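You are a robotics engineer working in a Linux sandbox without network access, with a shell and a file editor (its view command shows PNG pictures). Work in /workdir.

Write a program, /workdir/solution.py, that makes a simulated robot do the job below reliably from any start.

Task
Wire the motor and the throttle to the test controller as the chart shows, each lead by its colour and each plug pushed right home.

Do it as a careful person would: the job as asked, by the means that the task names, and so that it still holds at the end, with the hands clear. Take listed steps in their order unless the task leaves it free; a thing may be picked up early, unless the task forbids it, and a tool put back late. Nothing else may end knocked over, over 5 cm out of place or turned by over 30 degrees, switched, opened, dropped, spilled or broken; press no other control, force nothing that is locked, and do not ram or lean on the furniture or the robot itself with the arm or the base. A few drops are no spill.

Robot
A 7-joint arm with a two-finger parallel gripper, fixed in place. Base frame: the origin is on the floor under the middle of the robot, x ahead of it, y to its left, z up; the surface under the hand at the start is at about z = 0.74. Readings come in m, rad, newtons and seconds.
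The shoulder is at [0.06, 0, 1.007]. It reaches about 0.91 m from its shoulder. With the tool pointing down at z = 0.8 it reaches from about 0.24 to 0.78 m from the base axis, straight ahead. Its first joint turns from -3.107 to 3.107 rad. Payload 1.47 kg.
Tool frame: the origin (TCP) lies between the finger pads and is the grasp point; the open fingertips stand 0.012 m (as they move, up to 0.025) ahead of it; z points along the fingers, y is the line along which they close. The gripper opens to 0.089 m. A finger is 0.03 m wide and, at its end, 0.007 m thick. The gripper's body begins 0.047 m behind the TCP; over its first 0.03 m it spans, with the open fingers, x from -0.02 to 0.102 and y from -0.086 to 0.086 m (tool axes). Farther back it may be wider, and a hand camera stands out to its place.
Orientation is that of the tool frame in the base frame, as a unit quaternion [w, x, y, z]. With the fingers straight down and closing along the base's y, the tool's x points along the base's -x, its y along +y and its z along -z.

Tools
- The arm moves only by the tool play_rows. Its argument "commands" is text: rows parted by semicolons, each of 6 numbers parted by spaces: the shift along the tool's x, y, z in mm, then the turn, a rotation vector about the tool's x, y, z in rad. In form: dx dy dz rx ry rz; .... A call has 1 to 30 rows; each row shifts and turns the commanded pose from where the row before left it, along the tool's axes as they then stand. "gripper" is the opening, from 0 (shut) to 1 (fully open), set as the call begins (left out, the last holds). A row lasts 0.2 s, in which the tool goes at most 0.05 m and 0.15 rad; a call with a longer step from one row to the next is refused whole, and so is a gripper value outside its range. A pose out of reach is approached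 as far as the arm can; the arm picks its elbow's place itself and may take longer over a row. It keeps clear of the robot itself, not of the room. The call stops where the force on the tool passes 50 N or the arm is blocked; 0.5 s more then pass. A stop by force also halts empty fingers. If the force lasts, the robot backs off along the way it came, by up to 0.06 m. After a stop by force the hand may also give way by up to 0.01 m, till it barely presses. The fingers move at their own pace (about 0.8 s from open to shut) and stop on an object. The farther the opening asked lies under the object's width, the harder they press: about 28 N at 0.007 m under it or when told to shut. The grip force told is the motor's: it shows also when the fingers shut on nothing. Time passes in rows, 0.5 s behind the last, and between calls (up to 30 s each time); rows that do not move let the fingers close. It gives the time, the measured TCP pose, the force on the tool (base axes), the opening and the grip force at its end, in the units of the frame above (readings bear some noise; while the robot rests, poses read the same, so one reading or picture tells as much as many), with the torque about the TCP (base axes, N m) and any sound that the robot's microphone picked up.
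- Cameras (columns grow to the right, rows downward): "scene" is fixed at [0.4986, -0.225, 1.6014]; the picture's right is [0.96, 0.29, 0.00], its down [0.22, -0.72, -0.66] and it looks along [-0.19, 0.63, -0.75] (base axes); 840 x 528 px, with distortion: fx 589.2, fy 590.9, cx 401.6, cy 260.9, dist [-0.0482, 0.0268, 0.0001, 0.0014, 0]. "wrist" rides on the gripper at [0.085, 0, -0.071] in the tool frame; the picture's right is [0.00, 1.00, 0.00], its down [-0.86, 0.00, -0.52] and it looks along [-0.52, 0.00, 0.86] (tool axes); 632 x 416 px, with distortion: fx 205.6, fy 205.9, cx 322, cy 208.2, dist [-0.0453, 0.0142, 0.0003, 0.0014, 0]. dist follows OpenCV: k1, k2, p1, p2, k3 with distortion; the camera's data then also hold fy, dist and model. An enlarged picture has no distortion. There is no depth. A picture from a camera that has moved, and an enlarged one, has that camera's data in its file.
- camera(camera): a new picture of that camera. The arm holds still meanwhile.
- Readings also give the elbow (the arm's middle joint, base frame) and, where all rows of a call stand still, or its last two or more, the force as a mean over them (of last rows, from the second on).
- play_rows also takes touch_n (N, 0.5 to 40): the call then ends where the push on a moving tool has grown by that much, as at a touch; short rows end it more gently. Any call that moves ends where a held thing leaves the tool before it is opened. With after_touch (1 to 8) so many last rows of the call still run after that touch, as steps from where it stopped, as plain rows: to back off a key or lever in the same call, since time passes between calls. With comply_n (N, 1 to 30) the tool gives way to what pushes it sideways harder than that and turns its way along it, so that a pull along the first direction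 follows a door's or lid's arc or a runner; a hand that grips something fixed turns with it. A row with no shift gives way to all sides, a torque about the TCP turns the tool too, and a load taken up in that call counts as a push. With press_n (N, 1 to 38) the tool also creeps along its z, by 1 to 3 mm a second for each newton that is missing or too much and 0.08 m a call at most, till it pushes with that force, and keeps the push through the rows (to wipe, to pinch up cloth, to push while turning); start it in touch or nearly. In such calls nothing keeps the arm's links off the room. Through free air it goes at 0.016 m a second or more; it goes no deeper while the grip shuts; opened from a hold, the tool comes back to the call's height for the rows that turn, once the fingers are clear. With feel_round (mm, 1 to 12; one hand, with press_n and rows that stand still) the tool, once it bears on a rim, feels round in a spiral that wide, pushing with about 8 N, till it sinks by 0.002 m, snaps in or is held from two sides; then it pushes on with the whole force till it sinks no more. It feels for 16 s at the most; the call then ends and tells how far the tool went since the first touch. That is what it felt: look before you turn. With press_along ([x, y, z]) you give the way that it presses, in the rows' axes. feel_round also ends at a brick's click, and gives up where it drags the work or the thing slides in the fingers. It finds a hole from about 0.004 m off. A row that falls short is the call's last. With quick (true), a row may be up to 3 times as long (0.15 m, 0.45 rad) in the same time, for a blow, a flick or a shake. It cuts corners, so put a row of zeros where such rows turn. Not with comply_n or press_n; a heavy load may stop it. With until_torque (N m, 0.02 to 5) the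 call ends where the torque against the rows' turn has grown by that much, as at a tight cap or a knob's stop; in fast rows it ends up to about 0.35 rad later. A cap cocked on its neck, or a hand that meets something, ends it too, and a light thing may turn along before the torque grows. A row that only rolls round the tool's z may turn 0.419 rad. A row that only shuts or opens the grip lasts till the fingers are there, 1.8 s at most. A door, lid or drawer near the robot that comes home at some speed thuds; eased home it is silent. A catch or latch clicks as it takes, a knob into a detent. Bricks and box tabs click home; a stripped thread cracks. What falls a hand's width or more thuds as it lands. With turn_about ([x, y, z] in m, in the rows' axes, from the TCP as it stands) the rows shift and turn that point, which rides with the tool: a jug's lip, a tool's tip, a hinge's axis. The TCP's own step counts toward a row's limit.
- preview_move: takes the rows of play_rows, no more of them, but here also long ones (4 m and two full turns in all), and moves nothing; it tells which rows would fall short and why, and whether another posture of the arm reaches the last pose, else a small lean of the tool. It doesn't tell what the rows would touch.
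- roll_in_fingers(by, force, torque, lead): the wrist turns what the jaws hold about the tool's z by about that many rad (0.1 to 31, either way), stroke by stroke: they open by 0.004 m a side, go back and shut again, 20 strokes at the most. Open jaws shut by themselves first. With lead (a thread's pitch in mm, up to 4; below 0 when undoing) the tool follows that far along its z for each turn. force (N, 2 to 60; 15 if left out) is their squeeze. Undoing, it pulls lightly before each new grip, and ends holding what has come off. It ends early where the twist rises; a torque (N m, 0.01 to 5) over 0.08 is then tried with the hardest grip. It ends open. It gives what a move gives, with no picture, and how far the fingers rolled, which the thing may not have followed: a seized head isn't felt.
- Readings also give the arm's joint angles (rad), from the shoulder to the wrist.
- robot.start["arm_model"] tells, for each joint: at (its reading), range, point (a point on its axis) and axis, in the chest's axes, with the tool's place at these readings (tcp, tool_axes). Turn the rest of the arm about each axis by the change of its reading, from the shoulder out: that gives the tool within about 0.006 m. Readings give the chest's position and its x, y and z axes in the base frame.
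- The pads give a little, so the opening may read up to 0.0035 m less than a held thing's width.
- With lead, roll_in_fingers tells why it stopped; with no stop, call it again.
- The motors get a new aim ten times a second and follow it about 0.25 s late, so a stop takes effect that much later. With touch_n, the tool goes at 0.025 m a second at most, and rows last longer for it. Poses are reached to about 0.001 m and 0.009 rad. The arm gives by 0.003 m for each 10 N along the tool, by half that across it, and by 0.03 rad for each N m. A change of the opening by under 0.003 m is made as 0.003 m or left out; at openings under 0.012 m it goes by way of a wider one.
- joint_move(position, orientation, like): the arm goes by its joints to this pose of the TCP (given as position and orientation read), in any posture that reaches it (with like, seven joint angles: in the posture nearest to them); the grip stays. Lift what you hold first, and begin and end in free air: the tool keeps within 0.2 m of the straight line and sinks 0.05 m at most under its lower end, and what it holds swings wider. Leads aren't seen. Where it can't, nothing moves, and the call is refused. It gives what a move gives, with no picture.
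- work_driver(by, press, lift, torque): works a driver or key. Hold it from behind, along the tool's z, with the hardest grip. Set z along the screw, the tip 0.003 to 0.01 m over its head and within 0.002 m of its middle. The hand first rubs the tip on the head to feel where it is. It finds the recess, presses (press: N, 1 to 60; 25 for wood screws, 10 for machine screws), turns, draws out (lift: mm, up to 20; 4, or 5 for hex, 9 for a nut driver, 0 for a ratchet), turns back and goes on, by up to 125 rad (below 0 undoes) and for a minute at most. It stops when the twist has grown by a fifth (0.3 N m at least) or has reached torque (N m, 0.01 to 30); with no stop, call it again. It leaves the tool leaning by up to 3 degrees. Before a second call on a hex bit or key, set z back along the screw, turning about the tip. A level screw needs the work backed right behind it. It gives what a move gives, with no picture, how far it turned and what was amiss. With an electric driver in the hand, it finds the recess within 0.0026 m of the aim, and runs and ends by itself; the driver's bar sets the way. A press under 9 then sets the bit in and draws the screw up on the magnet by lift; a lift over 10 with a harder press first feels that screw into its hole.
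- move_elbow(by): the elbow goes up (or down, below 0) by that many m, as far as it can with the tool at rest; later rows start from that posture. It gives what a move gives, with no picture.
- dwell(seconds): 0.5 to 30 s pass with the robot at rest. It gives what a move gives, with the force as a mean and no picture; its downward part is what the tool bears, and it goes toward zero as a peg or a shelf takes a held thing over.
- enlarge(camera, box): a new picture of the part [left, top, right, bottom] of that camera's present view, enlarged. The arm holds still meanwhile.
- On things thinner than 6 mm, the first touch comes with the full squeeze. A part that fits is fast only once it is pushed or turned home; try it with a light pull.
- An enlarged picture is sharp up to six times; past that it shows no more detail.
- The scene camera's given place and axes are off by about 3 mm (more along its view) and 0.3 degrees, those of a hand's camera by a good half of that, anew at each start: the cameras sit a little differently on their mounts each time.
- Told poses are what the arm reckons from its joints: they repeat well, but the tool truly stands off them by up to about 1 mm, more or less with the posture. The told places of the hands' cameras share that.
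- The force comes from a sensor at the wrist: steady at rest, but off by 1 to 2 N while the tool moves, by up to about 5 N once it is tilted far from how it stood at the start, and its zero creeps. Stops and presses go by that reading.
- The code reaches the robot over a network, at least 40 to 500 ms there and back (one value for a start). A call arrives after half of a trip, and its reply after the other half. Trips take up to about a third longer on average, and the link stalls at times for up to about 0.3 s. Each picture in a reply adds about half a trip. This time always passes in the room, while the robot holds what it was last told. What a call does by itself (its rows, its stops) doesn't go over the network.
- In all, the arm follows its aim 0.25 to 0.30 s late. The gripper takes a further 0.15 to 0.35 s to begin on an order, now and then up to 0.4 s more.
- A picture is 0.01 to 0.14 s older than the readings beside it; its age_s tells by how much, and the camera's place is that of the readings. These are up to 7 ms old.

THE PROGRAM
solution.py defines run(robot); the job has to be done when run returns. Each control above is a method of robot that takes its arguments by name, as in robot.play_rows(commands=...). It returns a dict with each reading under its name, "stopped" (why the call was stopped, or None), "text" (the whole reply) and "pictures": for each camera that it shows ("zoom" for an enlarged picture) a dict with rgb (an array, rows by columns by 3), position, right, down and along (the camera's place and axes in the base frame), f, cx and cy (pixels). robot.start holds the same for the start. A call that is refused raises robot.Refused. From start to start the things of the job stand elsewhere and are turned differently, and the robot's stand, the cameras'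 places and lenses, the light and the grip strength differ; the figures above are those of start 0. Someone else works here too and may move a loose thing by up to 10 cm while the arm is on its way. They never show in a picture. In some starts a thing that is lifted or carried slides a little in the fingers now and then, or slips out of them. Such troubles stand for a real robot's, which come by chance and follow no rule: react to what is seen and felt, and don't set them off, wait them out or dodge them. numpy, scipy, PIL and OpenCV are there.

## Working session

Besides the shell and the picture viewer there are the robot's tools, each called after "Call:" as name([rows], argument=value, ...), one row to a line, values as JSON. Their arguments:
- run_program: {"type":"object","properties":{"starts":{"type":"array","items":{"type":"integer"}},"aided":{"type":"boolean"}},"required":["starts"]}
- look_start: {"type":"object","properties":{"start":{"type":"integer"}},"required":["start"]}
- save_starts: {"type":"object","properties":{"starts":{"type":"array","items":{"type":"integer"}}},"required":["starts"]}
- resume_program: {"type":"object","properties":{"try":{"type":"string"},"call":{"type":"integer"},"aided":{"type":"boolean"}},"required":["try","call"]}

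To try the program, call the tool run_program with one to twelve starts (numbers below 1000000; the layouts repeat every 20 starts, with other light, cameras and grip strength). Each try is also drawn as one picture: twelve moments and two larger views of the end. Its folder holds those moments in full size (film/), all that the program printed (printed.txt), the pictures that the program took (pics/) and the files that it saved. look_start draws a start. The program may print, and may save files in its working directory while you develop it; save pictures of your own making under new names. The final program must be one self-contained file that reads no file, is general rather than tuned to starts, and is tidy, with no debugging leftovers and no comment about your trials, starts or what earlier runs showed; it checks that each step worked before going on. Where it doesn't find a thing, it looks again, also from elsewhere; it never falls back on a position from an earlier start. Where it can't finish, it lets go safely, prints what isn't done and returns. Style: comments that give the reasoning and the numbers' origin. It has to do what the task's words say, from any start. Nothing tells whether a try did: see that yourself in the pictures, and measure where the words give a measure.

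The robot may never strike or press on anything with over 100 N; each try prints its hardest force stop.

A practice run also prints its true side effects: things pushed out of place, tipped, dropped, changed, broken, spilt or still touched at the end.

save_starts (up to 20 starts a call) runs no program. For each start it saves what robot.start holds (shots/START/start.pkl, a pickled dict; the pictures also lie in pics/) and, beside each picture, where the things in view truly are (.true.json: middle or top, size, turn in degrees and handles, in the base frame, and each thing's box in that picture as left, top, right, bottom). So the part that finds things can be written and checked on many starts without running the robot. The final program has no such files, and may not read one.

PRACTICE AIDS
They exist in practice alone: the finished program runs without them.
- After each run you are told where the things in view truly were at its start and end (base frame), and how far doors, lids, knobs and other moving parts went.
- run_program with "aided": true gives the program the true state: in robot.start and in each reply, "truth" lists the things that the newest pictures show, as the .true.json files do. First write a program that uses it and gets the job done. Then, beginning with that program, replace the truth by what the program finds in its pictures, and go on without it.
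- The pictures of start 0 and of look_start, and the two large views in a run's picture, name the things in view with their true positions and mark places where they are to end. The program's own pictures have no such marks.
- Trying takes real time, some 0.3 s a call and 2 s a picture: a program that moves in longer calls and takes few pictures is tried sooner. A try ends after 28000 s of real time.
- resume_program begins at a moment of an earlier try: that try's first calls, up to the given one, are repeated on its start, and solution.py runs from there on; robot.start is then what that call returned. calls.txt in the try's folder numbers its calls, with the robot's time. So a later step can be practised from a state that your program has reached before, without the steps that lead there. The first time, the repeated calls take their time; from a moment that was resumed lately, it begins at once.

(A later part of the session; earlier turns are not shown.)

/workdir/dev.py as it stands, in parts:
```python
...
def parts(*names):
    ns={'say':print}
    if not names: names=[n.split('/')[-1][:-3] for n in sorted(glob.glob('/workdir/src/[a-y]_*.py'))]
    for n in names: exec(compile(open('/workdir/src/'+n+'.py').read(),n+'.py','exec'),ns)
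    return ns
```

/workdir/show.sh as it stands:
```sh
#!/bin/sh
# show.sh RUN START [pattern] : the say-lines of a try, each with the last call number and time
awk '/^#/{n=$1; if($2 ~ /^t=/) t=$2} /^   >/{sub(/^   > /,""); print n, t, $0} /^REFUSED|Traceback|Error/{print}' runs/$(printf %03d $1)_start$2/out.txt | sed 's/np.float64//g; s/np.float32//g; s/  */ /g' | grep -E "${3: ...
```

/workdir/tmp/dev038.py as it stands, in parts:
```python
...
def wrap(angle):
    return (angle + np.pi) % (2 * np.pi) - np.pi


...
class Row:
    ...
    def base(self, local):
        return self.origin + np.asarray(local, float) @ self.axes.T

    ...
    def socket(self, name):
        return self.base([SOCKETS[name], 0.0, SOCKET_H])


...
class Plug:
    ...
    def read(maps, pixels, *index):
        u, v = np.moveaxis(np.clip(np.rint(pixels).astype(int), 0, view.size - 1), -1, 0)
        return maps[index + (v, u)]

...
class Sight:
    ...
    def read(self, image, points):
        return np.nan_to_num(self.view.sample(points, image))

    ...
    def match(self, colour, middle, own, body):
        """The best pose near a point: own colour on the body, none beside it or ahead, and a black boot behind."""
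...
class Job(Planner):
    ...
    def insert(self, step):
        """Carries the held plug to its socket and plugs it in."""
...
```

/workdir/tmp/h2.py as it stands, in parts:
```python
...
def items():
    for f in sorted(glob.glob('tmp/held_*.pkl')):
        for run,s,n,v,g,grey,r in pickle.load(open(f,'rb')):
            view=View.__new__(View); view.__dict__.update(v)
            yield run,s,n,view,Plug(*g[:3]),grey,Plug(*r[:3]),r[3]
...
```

View /workdir/runs/038_start717/film.png

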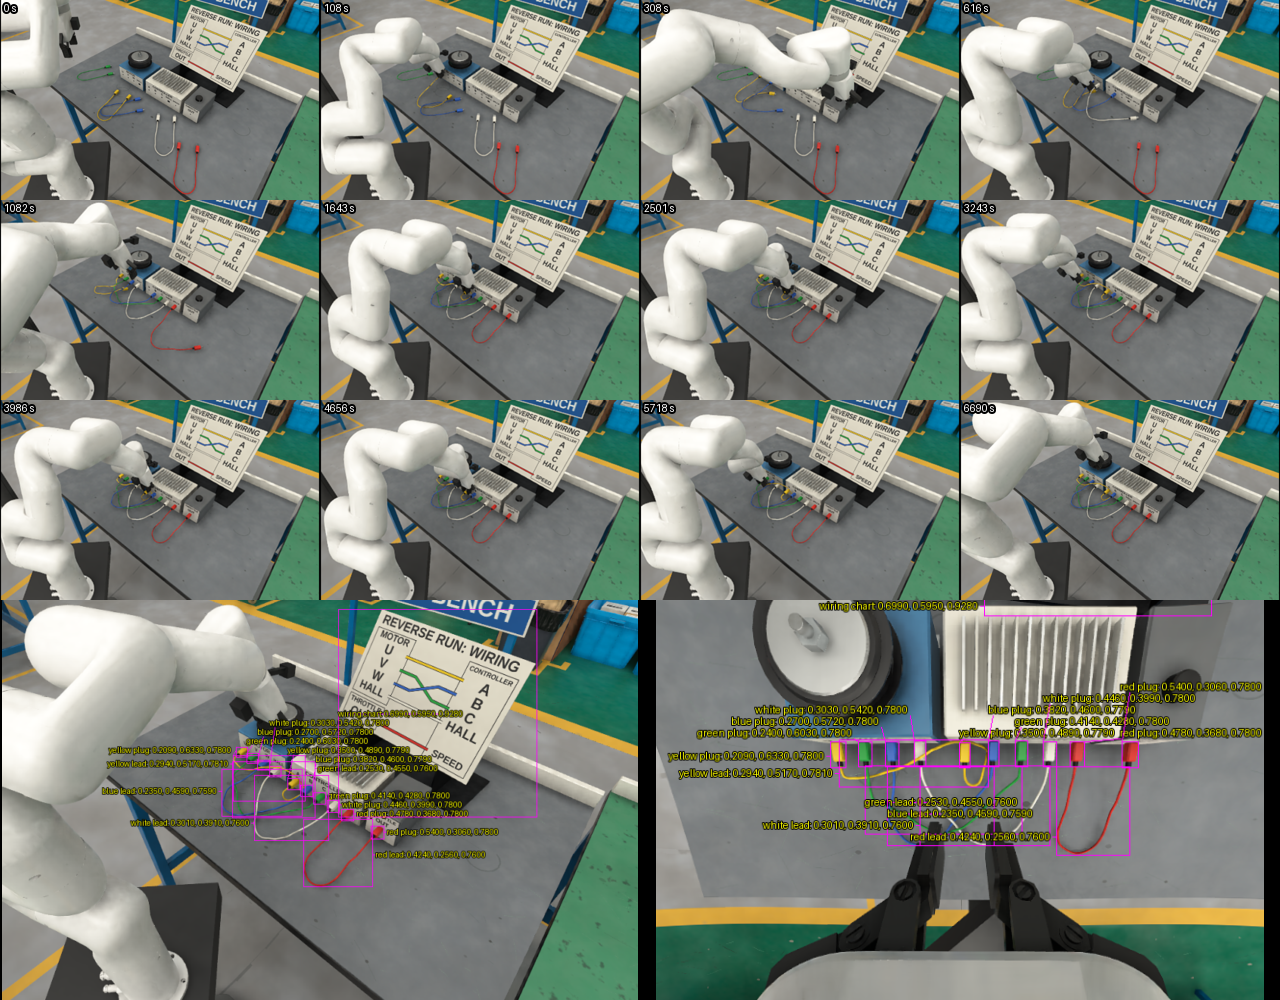

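```bash
cd /workdir; ./show.sh 38 717 "next|drag|TROUBLE|seated A|held|lying|pushed|plan" | sed -n '8,30p;48,90p' | cut -c1-170; cat pic.py
```

```text
#88 t=147.9 next blue W [-0.052 -0.068 0.007] -33 None False 1.0
#92 t=155.5 lying blue [-0.0504 -0.0691 0.0079] [ 0.4 0.7 -33.2] 1.0 0.92 1.0 None
#99 t=167.9 held [ 0.2 -0.2 0.5] [-0.4 0.2 -0.5] 0.72 1.0
#101 t=178.3 held [ 0.1 -0.3 0.2] [ 0.1 -0. 0.1] 0.71 1.0
#117 t=200.1 pushed 15.8 14.1 31 snap False left [-0.1 -4. -0.7] off line [0.7 1.2]
#136 t=238.0 plan 1.22 {'A': [-0.1, -0.06], 'V': [-0.4, 0.02], 'C': [-0.33, -0.02], 'B': [0.01, -0.12], 'motor HALL': [0.11, -0.1], 'HALL': [0.18, -0.05], 'SPEED': [0.28,
#136 t=238.0 next yellow A [-0.103 -0.057 0.007] -51 None False 1.0
#136 t=238.0 drag score 1.97 340
#140 t=245.3 drag yellow [-0.15 -0.1 0.002] [ 0.001 -0.04 0. ] 0.68 0.0025 1.0
#140 t=245.3 TROUBLE another cord runs along the yellow one
#157 t=274.7 plan 1.22 {'A': [-0.1, -0.06], 'V': [-0.4, 0.02], 'C': [-0.33, -0.02], 'B': [0.01, -0.12], 'motor HALL': [0.11, -0.1], 'HALL': [0.18, -0.05], 'SPEED': [0.28,
#157 t=274.7 next yellow A [-0.103 -0.057 0.007] -51 None False 1.0
#157 t=274.7 drag score 1.97 257
#162 t=283.3 drag yellow [-0.145 -0.089 0.002] [-0.008 -0.039 0. ] 0.78 -0.006 1.0
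#162 t=283.3 TROUBLE another cord runs along the yellow one
#184 t=323.9 plan 1.23 {'A': [-0.1, -0.06], 'V': [-0.4, 0.02], 'C': [-0.33, -0.02], 'B': [0.01, -0.12], 'motor HALL': [0.11, -0.1], 'HALL': [0.18, -0.05], 'SPEED': [0.28,
#184 t=323.9 next yellow A [-0.104 -0.058 0.007] -57 None False 1.0
#184 t=323.9 drag score -0.51 247
#189 t=331.4 drag yellow [-0.171 -0.158 0.002] [ 0.022 -0.067 0. ] 0.97 0.0 0.977
#212 t=372.9 plan 1.23 {'A': [-0.11, -0.05], 'V': [-0.4, 0.02], 'C': [-0.33, -0.02], 'B': [0.01, -0.12], 'motor HALL': [0.11, -0.1], 'HALL': [0.18, -0.05], 'SPEED': [0.28
#212 t=372.9 next yellow A [-0.112 -0.049 0.007] -45 None False 1.0
#212 t=372.9 drag score 1.67 179
#216 t=380.0 drag yellow [-0.158 -0.123 0.002] [ 0.007 -0.039 0. ] 0.85 -0.003 0.997
#338 t=603.1 pushed 18.7 17.4 29 snap False left [ 0.2 -3.9 -0.5] off line [0.3 0. ]
#357 t=641.0 plan 2.38 {'A': [-0.11, -0.04], 'V': [-0.4, 0.02], 'C': [-0.33, -0.02], 'HALL': [0.17, -0.05], 'SPEED': [0.28, -0.16], 'OUT': [0.35, -0.12]}
#357 t=641.0 next green C [-0.328 -0.018 0.007] -30 None False 1.0
#361 t=648.3 lying green [-0.3267 -0.0185 0.0067] [ -0.4 1.2 -29.8] 1.0 0.94 1.0 None
#368 t=660.6 held [-0.4 -0.2 0.1] [ 0.1 -0.1 -0. ] 0.68 1.0
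#372 t=700.0 held [ 0.6 0.3 -1.2] [-0. -6.2 -0.1] 0.65 1.0
#387 t=720.8 pushed 15.4 14.0 28 snap False left [ 0.2 -3.7 -0.6] off line [0.4 0.3]
#406 t=759.1 plan 1.33 {'A': [-0.11, -0.04], 'V': [-0.25, -0.1], 'HALL': [0.17, -0.05], 'SPEED': [0.28, -0.16], 'OUT': [0.35, -0.12]}
#406 t=759.1 next green V [-0.253 -0.099 0.007] 63 None False 1.0
#410 t=766.2 lying green [-0.255 -0.1017 0.0078] [ 0.7 1.2 64.6] 1.0 0.89 1.0 None
#417 t=779.0 held [0.3 1.1 0.6] [-0.1 -0.1 -0.2] 0.72 1.0
#419 t=788.9 held [-0.5 -1.3 -0.1] [0.1 0.4 0.4] 0.7 1.0
#434 t=809.7 pushed 15.7 14.3 24 snap False left [ 0.4 -3. 0. ] off line [1. 0.5]
#453 t=846.6 plan 1.3 {'A': [-0.11, -0.04], 'HALL': [0.17, -0.05], 'SPEED': [0.28, -0.16], 'OUT': [0.35, -0.12]}
#453 t=846.6 next yellow A [-0.109 -0.036 0.007] -27 None False 0.79
#453 t=846.6 drag score -1.64 287
#457 t=853.2 drag yellow [-0.156 -0.197 0.002] [-0.173 0.05 0. ] 0.93 -0.001 0.997
#484 t=908.9 plan 0.46 {'A': [-0.15, -0.06], 'HALL': [0.17, -0.05], 'SPEED': [0.28, -0.16], 'OUT': [0.35, -0.12]}
#484 t=908.9 next white HALL [ 0.171 -0.049 0.007] -48 None False 1.0
#488 t=915.9 lying white [ 0.1733 -0.0499 0.0078] [ 0.8 2. -47.8] 1.0 0.92 1.0 None
#494 t=927.1 held [ 0.3 -0.6 0.3] [-0.3 0.1 0.4] 0.69 1.0
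#496 t=936.6 held [-0.7 0.4 -0.2] [ 0.1 0.1 -0.4] 0.78 1.0
#513 t=959.2 pushed 19.2 18.0 30 snap False left [-0.4 -6.4 0.7] off line [0.4 0.1]
#532 t=996.1 plan 0.4 {'A': [-0.15, -0.06], 'SPEED': [0.28, -0.16], 'OUT': [0.35, -0.12]}
#532 t=996.1 next red SPEED [ 0.282 -0.16 0.007] 30 None False 1.0
#536 t=1003.8 lying red [ 0.2816 -0.1607 0.0066] [-0.9 1.9 29.1] 1.0 0.83 1.0 None
#541 t=1014.0 held [ 0.1 0.5 -0. ] [0.2 0.2 0.1] 0.69 1.0
#543 t=1027.5 held [ 0.4 -0.3 -0.7] [-0.1 -3.9 -0. ] 0.71 1.0
#560 t=1050.0 pushed 19.3 18.4 29 snap False left [-1. -3.5 -1. ] off line [ 0.3 -0.3]
#579 t=1087.4 plan 0.33 {'A': [-0.15, -0.06], 'OUT': [0.35, -0.11]}
#579 t=1087.4 next red OUT [ 0.349 -0.114 0.007] -39 None False 1.0
#583 t=1095.5 lying red [ 0.3512 -0.1153 0.0073] [ 0.7 0.4 -39.1] 1.0 0.86 1.0 None
#588 t=1105.7 held [-0.2 -0.3 -0.4] [0.1 0.1 0. ] 0.74 1.0
#590 t=1117.4 held [-0.4 0.6 0.8] [-0.3 -0.1 -0.2] 0.69 1.0
#607 t=1140.7 pushed 19.3 18.8 27 snap False left [-0.1 -3. 0. ] off line [0.1 0.3]
#626 t=1176.8 plan 0.31 {'A': [-0.15, -0.06]}
#626 t=1176.8 next yellow A [-0.155 -0.055 0.007] -12 None False 0.97
#626 t=1176.8 drag score 1.59 360
#630 t=1183.7 drag yellow [-0.21 -0.151 0.002] [-0.107 -0.09 0. ] 0.96 0.001 1.0
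#653 t=1231.3 plan 0.31 {'A': [-0.31, -0.22]}
#653 t=1231.3 next yellow A [-0.306 -0.222 0.007] 174 None False 1.0
#657 t=1238.9 lying yellow [-0.3042 -0.2255 0.0094] [ -6. 1.1 169. ] 1.0 0.87 1.0 None
#663 t=1250.8 held [-0.5 0.6 1.4] [-0.1 5.7 -0.1] 0.74 1.0
# pic.py RUN START COLS SCALE call... : the first picture at or after each call number, in tmp/m.png
import sys; from dev import *
run,start,cols,scale=int(sys.argv[1]),int(sys.argv[2]),int(sys.argv[3]),float(sys.argv[4])
L=[e for e in load(run,start) if isinstance(e[2],dict)]; ims=[]
for c in sys.argv[5:]:
    c=int(c)
    while not L[c][2].get('pictures'): c+=1
    p=list(L[c][2]['pictures'].values())[0]; im=np.array(p['rgb'])[...,::-1]
    im=cv2.resize(im,(int(632*scale),int(416*scale)),interpolation=cv2.INTER_AREA)
    cv2.putText(im,'#%d'%c,(4,16),0,.55,(0,255,255),2); ims.append(im)
while len(ims)%cols: ims.append(ims[0]*0)
cv2.imwrite('tmp/m.png',np.vstack([np.hstack(ims[i:i+cols]) for i in range(0,len(ims),cols)]))
```

```bash
cd /workdir; ./show.sh 38 717 "seated A|held|pushed" | sed -n '28,48p' | cut -c1-170; python3 pic.py 38 717 4 0.65 130 140 162 189 216 445 457 620 630 647 657 663 665 690 715 735
```

```text
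#663 t=1250.8 held [-0.5 0.6 1.4] [-0.1 5.7 -0.1] 0.74 1.0
#666 t=1270.5 held [-1.4 -0.6 0.6] [-0. 0.3 0.3] 0.7 1.0
#686 t=1296.1 pushed 13.9 14.6 40 False left [ 1.2 -8. 1. ] off line [0.6 0.8]
#689 t=1300.5 held [-0. 0.2 -0.7] [ 0.3 -0.1 -0.2] 0.68 1.0
#707 t=1324.1 pushed 15.7 14.9 40 snap False left [-0.1 -7.6 -2.2] off line [ 0.2 -0.6]
#715 t=1337.0 seated A [-2.3 0.1 -0.1] 0.86 1.0 False 3.1
#731 t=1362.9 pushed 3.3 2.3 41 False left [ 1.8 -6.9 -1.4] off line [0.1 0. ]
#739 t=1375.0 seated A [-1.9 0.1 -0.1] 0.91 1.0 False 2.88
#756 t=1402.2 pushed 5.7 1.9 41 False left [ 1. -7.1 0.3] off line [0.3 0.3]
#763 t=1418.6 seated A [-2.2 0. -0.3] 0.9 1.0 False 2.99
#780 t=1445.8 seated A [-2.3 0.1 -0.4] 0.9 1.0 False 2.99
#801 t=1470.9 pushed 3.7 2.3 39 False left [ 2.2 -8. -0.4] off line [0. 0.1]
#809 t=1483.0 seated A [-2.3 0.2 -0.3] 0.89 1.0 False 2.92
#829 t=1513.2 pushed 4.9 2.3 39 False left [ 1.8 -6.4 -1.6] off line [-0.2 0.4]
#836 t=1529.2 seated A [-2.1 0.3 -0.3] 0.9 1.0 False 2.89
#853 t=1555.7 seated A [-2.3 0. -0.3] 0.93 1.0 False 2.92
#878 t=1587.0 held [-2.1 -0.1 -0.7] [-0.3 -4.1 -0.2] 0.69 1.0
#880 t=1594.2 held [-0. 0.1 0.1] [-0.2 0.1 0.1] 0.66 1.0
#905 t=1626.6 held [-0.2 -0.1 -0.5] [0.1 0.4 0. ] 0.67 1.0
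#928 t=1655.4 pushed 13.8 14.0 38 False left [ 1.6 -10.1 -0.4] off line [ 0.5 -0.5]
#931 t=1659.8 held [-0.1 0.1 0.2] [0. 1. 0.] 0.6 1.0
```

View /workdir/tmp/m.png

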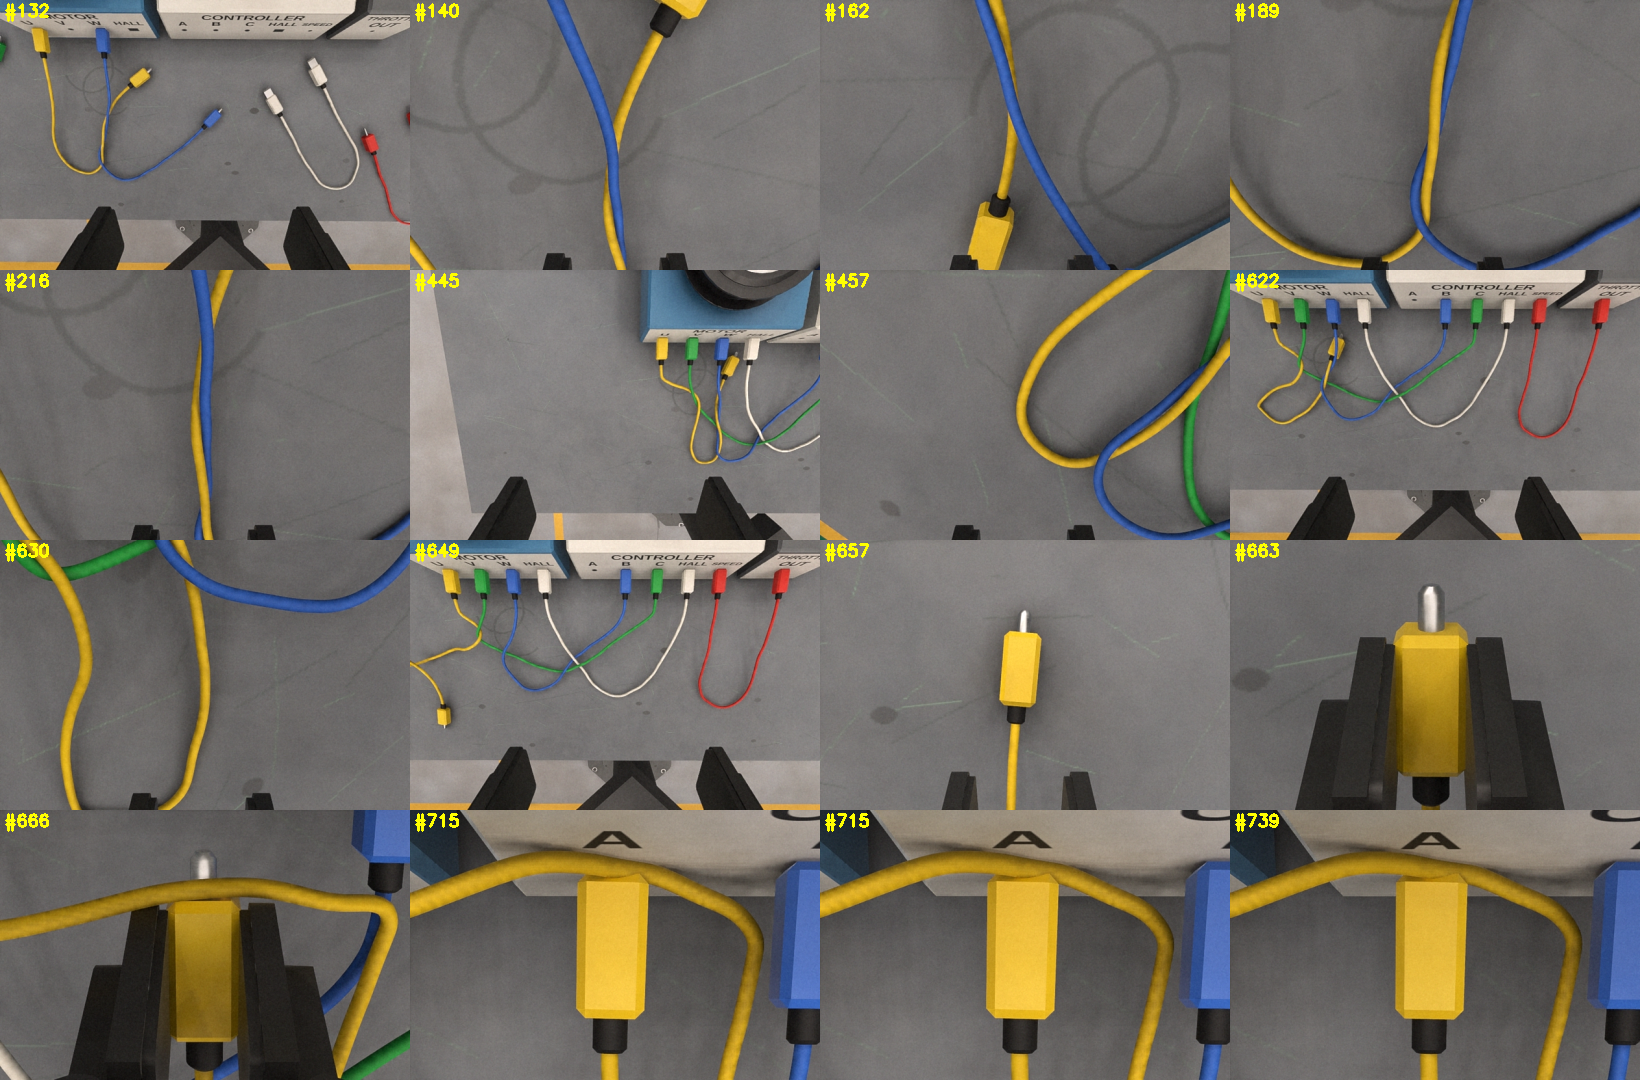

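```bash
cd /workdir; sed -n 908,945p runs/038_start700/out.txt | cut -c1-190; echo; grep -n "^#66[3-6] " runs/038_start717/out.txt | cut -c1-220; cat src/e_room.py; cat dev.py
```

```text
#599 t=1073.7 {'commands': '1 rows'} p=[0.1808, 0.554, 0.8331] F=[0.2, 1.0, 0.2] T=[-0.16, 0.02, -0.01] w=0.0269 g=0.1 J=[1.45, 0.35, -0.06, 2.1, -0.44, 0.44, 0.98] mean force: [0.06, 0.85, 
#600 enlarge {'camera': 'wrist', 'box': [257, 100, 383, 183]} 
   > fits [np.float64(0.93), np.float64(0.68)]
   > seated W [ 0.4 -0.5  0.7] 0.93 1.0 False 0.84
   > push home
#601 t=1077.1 {'commands': '11 rows', 'gripper': 0.30337078651685395} p=[0.2251, 0.5979, 0.821] F=[-0.3, 0.9, 0.5] T=[-0.16, -0.02, -0.04] w=0.0269 g=0.0 J=[1.51, 0.5, -0.2, 1.98, -0.6, 0.29
#602 t=1078.1 {'commands': '2 rows'} p=[0.2266, 0.5971, 0.8212] F=[0.2, 0.7, 0.5] T=[-0.14, 0.04, -0.01] w=0.0269 g=0.0 J=[1.51, 0.5, -0.2, 1.98, -0.6, 0.29, 1.11]  (0.8s)
#603 t=1079.2 {'commands': '2 rows'} p=[0.2254, 0.5985, 0.8208] F=[-0.3, 0.6, 0.7] T=[-0.14, -0.02, -0.03] w=0.0269 g=0.0 J=[1.52, 0.5, -0.23, 1.98, -0.62, 0.28, 1.14]  (0.8s)
#604 t=1081.3 {'commands': '7 rows', 'touch_n': 2.5} p=[0.2252, 0.5973, 0.8027] F=[0.2, 1.0, 0.3] T=[-0.16, 0.02, -0.02] w=0.0269 g=0.1 J=[1.52, 0.54, -0.23, 1.98, -0.63, 0.25, 1.15]  (1.8s)
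#605 t=1082.3 {'commands': '2 rows'} p=[0.2252, 0.5973, 0.8029] F=[0.3, 0.9, 0.5] T=[-0.16, 0.05, -0.01] w=0.0269 g=0.1 J=[1.52, 0.54, -0.23, 1.98, -0.63, 0.25, 1.15] mean force: [0.11, 0.93
#606 t=1083.8 {'commands': '1 rows', 'gripper': 0.0} p=[0.2252, 0.5973, 0.8028] F=[0.2, 1.0, 0.5] T=[-0.21, 0.03, -0.04] w=0.0151 g=27.9 J=[1.52, 0.54, -0.23, 1.98, -0.63, 0.25, 1.15] mean f
   >   push 0.0 [-0.1  0.   0. ] [-0. -0.] 
#607 t=1084.6 {'commands': '1 rows'} p=[0.2252, 0.5973, 0.8029] F=[-1.4, -1.6, 1.6] T=[-0.2, 0.01, -0.05] w=0.0151 g=28.4 J=[1.52, 0.54, -0.22, 1.98, -0.62, 0.26, 1.14]  (1.3s)
   >   push 0.0 [ 0.6 -3.   1.1] [-0.   0.1] 
#608 t=1085.5 {'commands': '1 rows'} p=[0.2252, 0.5975, 0.8031] F=[-6.1, -9.2, 5.6] T=[-0.32, 0.06, -0.13] w=0.0151 g=27.8 J=[1.51, 0.54, -0.21, 1.97, -0.61, 0.27, 1.13]  (2.3s)
   >   push 0.1 [  2.6 -11.7   5.1] [-0.1  0.3] 
#609 t=1086.3 {'commands': '1 rows'} p=[0.2255, 0.5976, 0.8034] F=[-8.8, -9.8, 2.3] T=[-0.38, 0.15, -0.09] w=0.0147 g=27.5 J=[1.5, 0.54, -0.2, 1.97, -0.6, 0.27, 1.11]  (2.7s)
   >   push 0.4 [  1.1 -14.    1.8] [0.  0.6] 
#610 t=1087.2 {'commands': '1 rows'} p=[0.2255, 0.5977, 0.8034] F=[-12.1, -15.3, 4.1] T=[-0.36, 0.09, -0.14] w=0.0147 g=28.1 J=[1.5, 0.54, -0.19, 1.97, -0.6, 0.28, 1.11]  (1.2s)
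   >   push 0.5 [  2.7 -20.2   3.6] [-0.1  0.6] 
#611 t=1088.0 {'commands': '1 rows'} p=[0.2256, 0.5978, 0.8034] F=[-15.3, -16.7, 2.6] T=[-0.39, 0.15, -0.2] w=0.0151 g=27.1 J=[1.49, 0.54, -0.18, 1.96, -0.59, 0.28, 1.1]  (1.5s)
   >   push 0.6 [  1.4 -23.5   2.1] [-0.1  0.6] 
#612 t=1088.9 {'commands': '1 rows'} p=[0.2257, 0.598, 0.8034] F=[-17.6, -20.8, 2.9] T=[-0.47, 0.26, -0.19] w=0.0151 g=28.1 J=[1.48, 0.54, -0.17, 1.96, -0.58, 0.29, 1.08]  (1.4s)
   >   push 0.8 [  2.7 -28.    2.4] [-0.1  0.6] 
#613 t=1089.8 {'commands': '1 rows'} p=[0.2259, 0.5984, 0.803] F=[-20.8, -24.3, 3.2] T=[-0.61, 0.39, -0.22] w=0.0151 g=27.6 J=[1.46, 0.54, -0.15, 1.95, -0.57, 0.3, 1.06]  (2.0s)
   >   push 1.3 [  2.9 -32.7   2.7] [-0.3  0.2] 
#614 t=1090.6 {'commands': '1 rows'} p=[0.2264, 0.5988, 0.803] F=[-23.3, -23.9, 1.5] T=[-0.61, 0.51, -0.24] w=0.0151 g=28.2 J=[1.45, 0.54, -0.14, 1.95, -0.56, 0.31, 1.05]  (1.3s)
   >   push 1.9 [  0.8 -34.2   1. ] [-0.2  0.2] 
#615 t=1091.7 {'commands': '1 rows'} p=[0.2279, 0.6, 0.8034] F=[-0.7, -0.3, 1.5] T=[-0.08, -0.01, -0.08] w=0.0151 g=27.7 J=[1.45, 0.55, -0.14, 1.94, -0.56, 0.31, 1.05] stops so far: 1, the h
#616 t=1094.5 {'commands': '11 rows'} p=[0.2026, 0.5738, 0.8026] F=[0.2, 0.9, 0.6] T=[-0.15, 0.03, -0.02] w=0.0151 g=28.1 J=[1.52, 0.47, -0.19, 2.06, -0.61, 0.28, 1.14] heard: pop | stops so
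#617 t=1096.3 {'commands': '4 rows', 'touch_n': 5} p=[0.2026, 0.574, 0.8242] F=[0.4, 0.7, 0.2] T=[-0.12, 0.03, -0.01] w=0.0151 g=28.2 J=[1.5, 0.42, -0.16, 2.07, -0.58, 0.32, 1.1] stops so fa
#618 enlarge {'camera': 'wrist', 'box': [249, 193, 390, 285]} 
   > fits [np.float64(0.65), np.float64(0.54)]
   > held [-2.2  0.   0.8] [-0.3 -2.   0.2] 0.65 1.0
   > own top 1.0
#619 t=1103.5 {'commands': '7 rows', 'touch_n': 5} p=[0.2047, 0.5762, 0.8238] F=[0.3, 0.8, 0.3] T=[-0.15, 0.04, -0.01] w=0.0151 g=28.4 J=[1.51, 0.43, -0.18, 2.06, -0.6, 0.31, 1.13] stops so 
#620 enlarge {'camera': 'wrist', 'box': [249, 197, 389, 289]} 
   > fits [np.float64(0.72), np.float64(0.47)]

963:#663 enlarge {'camera': 'wrist', 'box': [252, 197, 393, 289]} 
967:#664 t=1268.4 {'commands': '30 rows', 'touch_n': 5} p=[0.3031, 0.4545, 0.8212] F=[-1.0, 0.2, 0.0] T=[-0.03, -0.07, -0.03] w=0.0152 g=27.9 J=[1.7, 0.28, -0.58, 2.37, 0.26, 0.21, 0.04]  (55.5s)
968:#665 t=1270.5 {'commands': '5 rows', 'touch_n': 5} p=[0.3218, 0.4605, 0.8204] F=[-0.8, 0.0, 0.4] T=[-0.03, -0.06, -0.01] w=0.0152 g=28.1 J=[1.71, 0.33, -0.61, 2.31, 0.25, 0.23, 0.13]  (13.4s)
969:#666 enlarge {'camera': 'wrist', 'box': [251, 198, 392, 291]} 


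# ---- Room for the hand ----

# What stands on the bench, in the row's frame, measured in pictures. Blocks: s from, to, n from, to, top.
BLOCKS = [(-0.262, 0.277, 0.0, 0.145, 0.095),      # the three boxes
          (-0.055, 0.175, 0.028, 0.135, 0.108),    # cooling fins
          (-0.450, 0.550, 0.230, 0.600, 0.600)]    # the chart
# Upright cylinders: s, n, radius, top.
DRUMS = [(-0.167, 0.08, 0.067, 0.146), (-0.167, 0.08, 0.047, 0.156), (-0.167, 0.08, 0.013, 0.179),   # wheel
         (0.233, 0.055, 0.018, 0.112)]                                                                # knob


def corners(*spans):
    return np.array(np.meshgrid(*spans)).reshape(3, -1).T


def finger_parts(width):
    """Corner points of the convex parts of both fingers, in the tool frame."""
    tip = np.interp(width, [0.031, 0.053, 0.089], [FINGER_TIP, 0.0227, 0.0124])
    knuckle = np.interp(width, [0.0, 0.015, 0.031, 0.089], [0.052, 0.058, 0.065, 0.086])
    inner, wide = width / 2, (-FINGER_HALF, FINGER_HALF)
    parts = [corners(wide, (inner, inner + FINGER_THICK), (tip - 0.042, tip)),
             corners(wide, (inner, inner + 0.0146), (tip - 0.042, tip - 0.010)),
             np.vstack([corners(wide, (inner, inner + 0.022), (tip - 0.036,)),
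                        corners((-0.019, 0.019), (0.02, knuckle), (-0.042, -0.070))])]
    return parts + [part * [1, -1, 1] for part in parts]


# The gripper's body, the block on its back, and the camera with its bracket, in the tool frame.
PALM_PARTS = [np.vstack([corners((-0.02, 0.02), (-0.048, 0.048), (-0.047,)),
                         corners((-0.037, 0.037), (-0.04, 0.04), (-0.15, -0.25))]),
              corners((-0.055, -0.032), (-0.014, 0.014), (-0.119, -0.083)),
              np.array([[x, y, z] for x, z in ((0.097, -0.066), (0.074, -0.078), (0.109, -0.086), (0.089, -0.098),
                                               (0.03, -0.14)) for y in (-0.014, 0.014)])]


@functools.lru_cache(None)
def hand_points(width):
    """Points all over the hand, at most about 12 mm apart, and the room that each is to keep."""
    points, margins = [], []
    for k, part in enumerate(finger_parts(width) + PALM_PARTS):
        lines = [np.linspace(a, b, 2 + int(np.linalg.norm(b - a) / 0.012)) for a, b in itertools.combinations(part, 2)]
        dots = np.vstack([part] + lines)
        points.append(dots[np.unique(np.rint(dots / 0.006), axis=0, return_index=True)[1]])
        # The fingertips are placed to about 1 mm and have to work close to things; the rest keeps 5 mm off.
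        margins.append(np.full(len(points[-1]), 0.0015 if k in (0, 1, 3, 4) else 0.005))
    return np.vstack(points), np.concatenate(margins)


def distance_to_things(local, seated=()):
    """How far points of the row's frame are from the boxes and from the plugs in the named sockets."""
    s, n, h = np.moveaxis(local, -1, 0)
    nearest = np.full(s.shape, np.inf)
    plugs = [(SOCKETS[name] - 0.0075, SOCKETS[name] + 0.0075, -0.042, 0.0, SOCKET_H + 0.007) for name in seated]
    for s0, s1, n0, n1, top in BLOCKS + plugs:
        ds, dn = np.maximum(np.maximum(s0 - s, s - s1), 0), np.maximum(np.maximum(n0 - n, n - n1), 0)
        nearest = np.minimum(nearest, np.sqrt(ds ** 2 + dn ** 2 + np.maximum(h - top, 0) ** 2))
    for s0, n0, radius, top in DRUMS:
        aside = np.maximum(np.hypot(s - s0, n - n0) - radius, 0)
        nearest = np.minimum(nearest, np.hypot(aside, np.maximum(h - top, 0)))
    return nearest


def hand_room(row, pose, width, seated=()):
    """Spare room round the hand at this pose; below zero it would come too near to something."""
    points, margins = hand_points(round(width, 3))
    return np.min(distance_to_things(row.local(pose.at + points @ pose.axes.T), seated) - margins)


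def in_reach(pose):
    """The wrist joint lies 0.247 m behind the TCP and 0.076 m aside; stretched out, it is 0.649 m from the shoulder."""
    flange = pose.at - 0.247 * pose.axes[:, 2] - SHOULDER
    along = flange @ pose.axes[:, 2]
    stretch = np.hypot(along, np.linalg.norm(flange - along * pose.axes[:, 2]) - 0.076)
    # The last joint turns 3.05 rad either way, and the joints before it use up to 0.6 of that.
    return 0.17 < stretch < 0.630 and abs(pose.twist) < 2.45


def within_reach(pose):
    """The pose, drawn in toward the shoulder if need be."""
    for _ in range(30):
        if not in_reach(pose):
            pose = pose.shifted((SHOULDER - pose.at) * [0.01, 0.01, 0])
    return pose
import pickle, sys, numpy as np, cv2, glob
sys.path.insert(0,'/workdir')
def folder(run,start=None):
    return sorted(glob.glob('/workdir/runs/%03d_start%s'%(run,'*' if start is None else start)))[0]
def starts(run):
    return sorted(int(d.split('start')[1]) for d in glob.glob('/workdir/runs/%03d_start*'%run))
def load(run,start=None):
    d=folder(run,start); out=[]
    with open(d+'/log.pkl','rb') as f:
        while True:
            try: out.append(pickle.load(f))
            except EOFError: return out
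def parts(*names):
    ns={'say':print}
    if not names: names=[n.split('/')[-1][:-3] for n in sorted(glob.glob('/workdir/src/[a-y]_*.py'))]
    for n in names: exec(compile(open('/workdir/src/'+n+'.py').read(),n+'.py','exec'),ns)
    return ns
```

```bash
cd /workdir; sed -n 1,150p src/b_fit.py; sed -n 225,275p src/b_fit.py; cat tmp/r512.py; ls runs/*/log.pkl | sed 's/_start.*//' | sort | uniq -c
```

```text
# ---- Measuring a plug, the fingers and the sockets in a picture ----

# Plug frame: origin in the middle of the body, x toward the pin, z up as it sits in its socket.
# Half the body's size, the length of the black boot behind it, and each pin's length, half width and half height.
BODY = np.array([0.015, 0.0075, 0.007])
CHAMFER = 0.002
BOOT = 0.008
PIN = {"yellow": 0.010, "green": 0.010, "blue": 0.010, "white": 0.013, "red": 0.014}
PIN_HALF = {"yellow": (0.0027, 0.0027), "green": (0.0027, 0.0027), "blue": (0.0027, 0.0027), "white": (0.006, 0.004),
            "red": (0.00175, 0.00175)}
# Each lead's colour as a multiple of the bench's grey.
TINT = {"yellow": (1.88, 1.66, 0.55), "green": (0.50, 1.38, 0.65), "blue": (0.55, 0.93, 1.60),
        "red": (1.75, 0.50, 0.45)}


def pieces(a, b):
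    """A line cut into pieces of about 4 mm."""
    cuts = np.linspace(a, b, 1 + max(1, round(np.linalg.norm(b - a) / 0.004)))
    return np.stack([cuts[:-1], cuts[1:]], 1)


def body_edges(half=BODY, chamfer=CHAMFER):
    """The chamfered body's edges cut into short pieces: their ends, and the two faces that meet there."""
    signs = np.array(np.meshgrid([-1, 1], [-1, 1], [-1, 1])).reshape(3, -1).T
    corners = np.vstack([signs * (half - chamfer * (1 - axis)) for axis in np.eye(3)])
    normals = [n for n in np.array(np.meshgrid([-1, 0, 1], [-1, 0, 1], [-1, 0, 1])).reshape(3, -1).T if n.any()]
    faces = [set(np.nonzero(corners @ n > (corners @ n).max() - 1e-9)[0]) for n in normals]
    ends, meeting = [], []
    for i, first in enumerate(faces):
        for j, second in enumerate(faces[:i]):
            if len(first & second) == 2:
                for piece in pieces(*corners[sorted(first & second)]):
                    ends.append(piece)
                    meeting.append([normals[i] / np.linalg.norm(normals[i]), normals[j] / np.linalg.norm(normals[j])])
    return np.array(ends), np.array(meeting)


EDGE_ENDS, EDGE_FACES = body_edges()


def ramp(value, low, high):
    return np.clip((value - low) / (high - low), 0, 1).astype(np.float32)


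def colour_maps(ratio, low, high):
    """For an image divided by the bench's grey: how much each pixel belongs to each coloured lead.

    A pixel of the right hue counts from `low` to `high` times the lead's full saturation.
    """
    level = ratio.mean(-1)
    chroma = ratio - level[..., None]
    size = np.linalg.norm(chroma, axis=-1) + 1e-6
    maps = {}
    for name, tint in TINT.items():
        hue = np.array(tint) / np.mean(tint) - 1
        vivid = ramp(size / np.maximum(level, 0.55) / np.linalg.norm(hue), low, high)
        maps[name] = vivid * ramp(chroma @ (hue / np.linalg.norm(hue)) / size, 0.86, 0.92)
    return maps


class Plug:
    """A plug's colour and pose (in the base frame, or in the tool frame while it is held).

    A twisted cord can roll a plug onto its side. Its z axis then still points up, and its width and height swap.
    """

    def __init__(self, colour, at, axes, on_side=False):
        self.colour, self.at, self.axes, self.on_side = colour, np.array(at, float), np.array(axes, float), on_side
        self.support, self.filled, self.under = 0.0, 0.0, None

    @classmethod
    def lying(cls, colour, at, yaw):
        return cls(colour, at, turn(UP * yaw))

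    @property
    def yaw(self):
        return np.arctan2(self.axes[1, 0], self.axes[0, 0])

    @property
    def tail(self):
        """Where the cord leaves the boot."""
        return self.points([-BODY[0] - BOOT, 0, 0])

    def points(self, local):
        return self.at + np.asarray(local, float) @ self.axes.T

    def overlaps(self, other):
        """Two finds that share their body or their boot can't be two plugs."""
        ends = [[0, 0, 0], [-BODY[0] - BOOT / 2, 0, 0]]
        return (np.linalg.norm(self.points(ends) - other.points(ends), axis=1) < [0.014, 0.007]).any()

    def moved(self, change):
        """Shifted along, and turned about, its own axes."""
        return Plug(self.colour, self.points(change[:3]), self.axes @ turn(change[3:]), self.on_side)

    def seen_from(self, at, axes):
        return Plug(self.colour, (self.at - at) @ axes, axes.T @ self.axes, self.on_side)

    def carried_by(self, at, axes):
        return Plug(self.colour, at + axes @ self.at, axes @ self.axes, self.on_side)

    def edges(self, eye, with_pin):
        """Visible edge pieces in the plug frame, and which of them form the body's outline."""
        order = [0, 2, 1] if self.on_side else [0, 1, 2]
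        eye, ends = (eye - self.at) @ self.axes, EDGE_ENDS[..., order]
        middles = ends.mean(1)
        sight = (eye - middles) / np.linalg.norm(eye - middles, axis=1, keepdims=True)
        facing = np.einsum("efk,ek->ef", EDGE_FACES[..., order], sight) > 0.06
        shown = facing.any(1)
        if not with_pin:
            return ends[shown], ~facing[shown].all(1)
        # A round pin shows its outline, the white plug's blade the edges of its top.
        tip, half, top = np.array([BODY[0] + PIN[self.colour], *PIN_HALF[self.colour]])[order]
        top *= self.colour == "white"
        # Seen from above, the pin hides the middle of the body's lower front edge.
        shown &= (middles[:, 0] < 0.012) | (middles[:, 2] > 0.004) | (abs(middles[:, 1]) > half)
        # A pin tapers by 1 mm over its last 2 mm, and the boot is 8 mm across.
        lines = [[[0.017, y, top], [tip - 0.002, y, top]] for y in (-half, half)]
        lines += [[[-0.0185, y, 0], [-BODY[0] - BOOT, y, 0]] for y in (-0.004, 0.004)]
        lines += [[[-BODY[0] - BOOT, y, 0.0039] for y in (-0.001, 0.001)]]
        if self.colour == "white":
            lines += [[[x, y, z] for y in (0.001 - half, half - 0.001)]
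                      for x, z in ((tip - 0.002, top), (tip, top - 0.001))]
        extra = np.vstack([pieces(*np.array(line)) for line in lines])
        return np.vstack([ends[shown], extra]), np.r_[~facing[shown].all(1), np.zeros(len(extra), bool)]


def across(ends):
    """Unit normals of pixel segments."""
    along = ends[..., 1, :] - ends[..., 0, :]
    return along[..., ::-1] * [1, -1] / (np.linalg.norm(along, axis=-1, keepdims=True) + 1e-9)


def edge_profiles(image, ends, normals, offsets):
    """Image values across pixel segments, averaged along each: (segment, offset[, channel])."""
    on_line = ends[:, :1] + np.linspace(0.15, 0.85, 9)[:, None] * (ends[:, 1:] - ends[:, :1])
    return sample(image, on_line[:, :, None] + offsets[:, None] * normals[:, None, None]).mean(1)


def peaks(strength, offsets):
    """Place (to a fraction of a step) and height of each row's maximum; height 0 if it lies at an end."""
    strength = np.nan_to_num(strength)
    best = strength.argmax(1)
    inner = np.clip(best, 1, len(offsets) - 2)
    a, b, c = (strength[np.arange(len(best)), inner + k] for k in (-1, 0, 1))
    fraction = np.clip(0.5 * (a - c) / np.minimum(a - 2 * b + c, -1e-9), -1, 1)
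    return offsets[inner] + fraction * (offsets[1] - offsets[0]), np.where(best == inner, b, 0)


def own_colour(view, colour, grey):
    """How much each pixel has one lead's colour; `grey` is the bench's colour in this light."""
    ratio = cv2.GaussianBlur(view.rgb.astype(np.float32), (0, 0), 1.0) / grey
    if colour != "white":
        return colour_maps(ratio, 0.17, 0.5)[colour]
    # Even in the hand's shadow the white plastic is a little warmer than the bench.
    level = ratio.mean(2)
    warm = (ratio[..., 0] - ratio[..., 2]) / (level + 0.1)
    shaded = ramp(warm, 0.03, 0.08) * ramp(level, 0.5, 0.7)
    return np.maximum(ramp(level, 1.15, 1.45), shaded) * ramp(abs(warm), 0.4, 0.25)


def fit_plug(view, guess, grey, turns, shifts, spread, with_pin=True):
    """The plug near a guess, with the share of its edges that show (support) and of its body in its colour (filled)."""
    own = own_colour(view, guess.colour, grey)
    guesses = [Plug(guess.colour, guess.at, guess.axes, on_side) for on_side in (False, True)]
    fits = [refine_plug(view, plug, spread, with_pin)
            for start in guesses for plug in search_plug(view, start, own, turns, shifts, with_pin)]
    say("fits", [round(max(plug.support for plug in fits if plug.on_side == k), 2) for k in (False, True)])
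    # Of fits that match about equally well, the likeliest lies flat and is turned least from the guess.
    result = max(fits, key=lambda plug: plug.support - 0.05 * plug.on_side
                 - 0.15 * np.linalg.norm(turn_vector(guess.axes.T @ plug.axes)))
    face = result.points([[x, y, 0] for x in np.linspace(-0.011, 0.011, 8) for y in (-0.004, 0, 0.004)])
    result.filled = float(np.nan_to_num(view.sample(face, own)).mean())
    return result


def lattice(*sides):
    """All sums of one multiple of each direction; a side is (direction, reach, step)."""
    points = np.zeros((1, 3))
    for direction, reach, step in sides:
        multiples = np.arange(-round(reach / step), round(reach / step) + 1) * step
        points = (points[:, None] + multiples[:, None] * np.asarray(direction, float)).reshape(-1, 3)
    return points


def fit_held(view, guess, grey):
    """Between the pads a plug can only slide in their plane and pivot about the line of the grip."""
    sight = (guess.at - view.at) / np.linalg.norm(guess.at - view.at)
    side = guess.axes[:, 1]
    shifts = lattice((sight, 0.009, 0.001), (np.cross(sight, side), 0.011, 0.00025), (side, 0.0012, 0.0004))
    return fit_plug(view, guess, grey, lattice(([0, 1, 0], rad(45), rad(3))), shifts,
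                    [0.003, 0.001, 0.003, 0.01, 0.1, 0.01])


def fit_lying(view, guess, grey):
    """A plug on the bench; the look from aloft has placed it to about 3 mm and 10 degrees."""
    shifts = lattice((guess.axes[:, 0], 0.004, 0.0004), (guess.axes[:, 1], 0.003, 0.0004))
    return fit_plug(view, guess, grey, lattice((UP, rad(10), rad(2))), shifts, [0.003, 0.003, 0.002, 0.1, 0.06, 0.05])

import sys; sys.path.insert(0,'tmp')
from rebuild import *
S=module(sys.argv[1]); R=Re(S,'035',512,(0.208,0.634)); ims=[]
for nums in ((342,347,351),(356,360,364),(370,374,378),(383,387,391)):
    j=R.survey(nums,['U','V','W','B','C']); st=j.next_step(); p=st.plug
    print(nums,st.socket,j.row.local(p.at).round(3),round(np.degrees(S.wrap(p.yaw-j.row.yaw))),p.under,round(p.support,2))
    c1=j.seen.cord(p,0.33); c2=j.seen.cord(j.far_end(st),0.33,0.015); H=j.holds(st)
    print(' cords',len(c1),len(c2),'holds',[round(h[2],2) for h in H]); d=j.plan_drag(st)
    print(' drag',d and (j.row.local(d[0]).round(3),(d[2]@j.row.axes).round(3)))
    ims.append(draw(S,j,[(c1,(255,0,255)),(c2,(0,0,255)),(p.points(S.corners(np.linspace(-.023,.015,10),(0,),(0,))),(0,0,0))],(-0.36,0.0,-0.27,0.02)))
cv2.imwrite('tmp/m.png',np.vstack([np.hstack(ims[:2]),np.hstack(ims[2:])]))
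      1 runs/002
      1 runs/003
      1 runs/004
      2 runs/005
      1 runs/006
     12 runs/007
      5 runs/008
      1 runs/009
      1 runs/010
      8 runs/011
      1 runs/013
     12 runs/014
     12 runs/019
      1 runs/020
      1 runs/021
      1 runs/022
     12 runs/023
      1 runs/024
      1 runs/025
      1 runs/026
     12 runs/027
      8 runs/028
      6 runs/029
      3 runs/037
     12 runs/038
```

```bash
cd /workdir; cat > tmp/wind.py <<'EOF'
# winding of the cord at the end of each carry, from the say-lines
import sys,re,glob,numpy as np,pickle
sys.path.insert(0,'/workdir')
from dev import *
S=parts(); SO=S['SOCKETS']; wrap=S['wrap']
out=[]
for d in sorted(glob.glob('runs/0[123]*_start*')):
    run=int(d[5:8]); st=int(d.split('start')[1])
    if run<19 or run==37: continue
    try: lines=open(d+'/out.txt').read().replace('np.float64','').split('\n')
    except FileNotFoundError: continue
    n=0; seated={}; cur=None; plan={}; rowyaw=None; origin=None
    for l in lines:
        if l.startswith('#'):
            n=int(l.split()[0][1:]); continue
        if not l.startswith('   >'): continue
        l=l[5:]
        f=lambda s:[float(x) for x in re.findall(r'-?\d+\.?\d*(?:e-?\d+)?',s)]
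        if l.startswith('row '):
            v=f(l); origin=np.array(v[1:4]); rowyaw=np.radians(v[4])
        elif l.startswith('plan '):
            try: plan=eval(l[l.index('{'):])
            except Exception: plan={}
        elif l.startswith('next '):
            m=re.match(r'next (\w+) (motor HALL|\w+) ',l); cur=dict(colour=m[1],socket=m[2],held=[],run=run,st=st)
        elif l.startswith('lying') and cur:
            v=f(l); cur['at']=np.array(v[:2]); cur['yaw']=np.radians(v[5])
        elif l.startswith('lay') and cur: cur=None
        elif l.startswith('held') and cur and 'at' in cur:
            cur['held'].append(n)
            if len(cur['held'])==2:
                c=cur; far=[k for k,v in seated.items() if v==c['colour'] and k!=c['socket']]
                row=S['Row'](origin,rowyaw)
                g=S['Pose'](row.base([*c['at'],0]),rowyaw+c['yaw'],0); e=S['Pose'](row.socket(c['socket']),rowyaw,0)
                turn=e.yaw-g.yaw
                if far:
                    F=np.array([SO[far[0]],-0.038]); lane=-0.09
                    path=np.vstack([np.linspace(a,b,30) for a,b in zip(*(lambda p:(p[:-1],p[1:]))([c['at'],[c['at'][0],min(c['at'][1],lane)],[SO[c['socket']],lane],[SO[c['socket']],-0.047]]))])
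                    dirs=np.unwrap(np.arctan2(-(F-path)[:,0],(F-path)[:,1]))
                    p0=wrap(dirs[0]-c['yaw']-np.pi); p1=p0+dirs[-1]-dirs[0]-turn
                    out.append((run,st,c['colour'],c['socket'],n,round(np.degrees(c['yaw'])),round(np.degrees(p0)),round(np.degrees(p1)),c['at'].round(2).tolist(),True))
                else: out.append((run,st,c['colour'],c['socket'],n,round(np.degrees(c['yaw'])),0,0,c['at'].round(2).tolist(),False))
        elif l.startswith('seated ') and cur and l[7:].startswith(cur['socket']+' '): seated[cur['socket']]=cur['colour']
pickle.dump(out,open('tmp/wind.pkl','wb'))
print(len(out),sum(o[-1] for o in out))
for o in out:
    if abs(o[7])>180 or abs(o[5])>100: print(o)
EOF
python3 tmp/wind.py
```

```text
AttributeError: 'NoneType' object has no attribute 'cos'

The above exception was the direct cause of the following exception:

Traceback (most recent call last):
  File "/workdir/tmp/wind.py", line 33, in <module>
    row=S['Row'](origin,rowyaw)
  File "a_core.py", line 101, in __init__
  File "a_core.py", line 44, in heading
TypeError: loop of ufunc does not support argument 0 of type NoneType which has no callable cos method
```

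```bash
cd /workdir; for r in 019 020 021 022 023 024 025 026 027 028 029 038; do f=$(ls runs/${r}_start*/out.txt | head -1); echo $f $(grep -m1 "> row" $f | cut -c1-140); done; sed -i "s/if len(cur\['held'\])==2:/if len(cur['held'])==2 and origin is not None:/" tmp/wind.py; python3 tmp/wind.py
```

```text
runs/019_start200/out.txt > row 9.792016657413718 [0.34911692 0.51578058 0.74043397] 45.010450455388515 [10, 7, 7] 10 3.670093131064155e-05
runs/020_start212/out.txt
runs/021_start216/out.txt
runs/022_start216/out.txt
runs/023_start201/out.txt > row 9.836429903711279 [0.45471924 0.4100625 0.73987303] 44.95270044299258 [10, 7, 7] 10 9.549877588795119e-05
runs/024_start203/out.txt
runs/025_start203/out.txt
runs/026_start203/out.txt
runs/027_start220/out.txt
runs/028_start220/out.txt
runs/029_start302/out.txt > row 9.828070961097545 [0.56164415 0.11800118 0.74045159] -0.10656290716470086 [10, 7, 7] 10 6.254955462000613e-05
runs/038_start700/out.txt > row 9.867867141686515 [0.3483237 0.51606933 0.73903659] 45.15541356272842 [10, 7, 7] 10 6.750950413618495e-05
474 238
(38, 717, 'yellow', 'A', 666, 169, -10, 267, [-0.3, -0.23], True)
```

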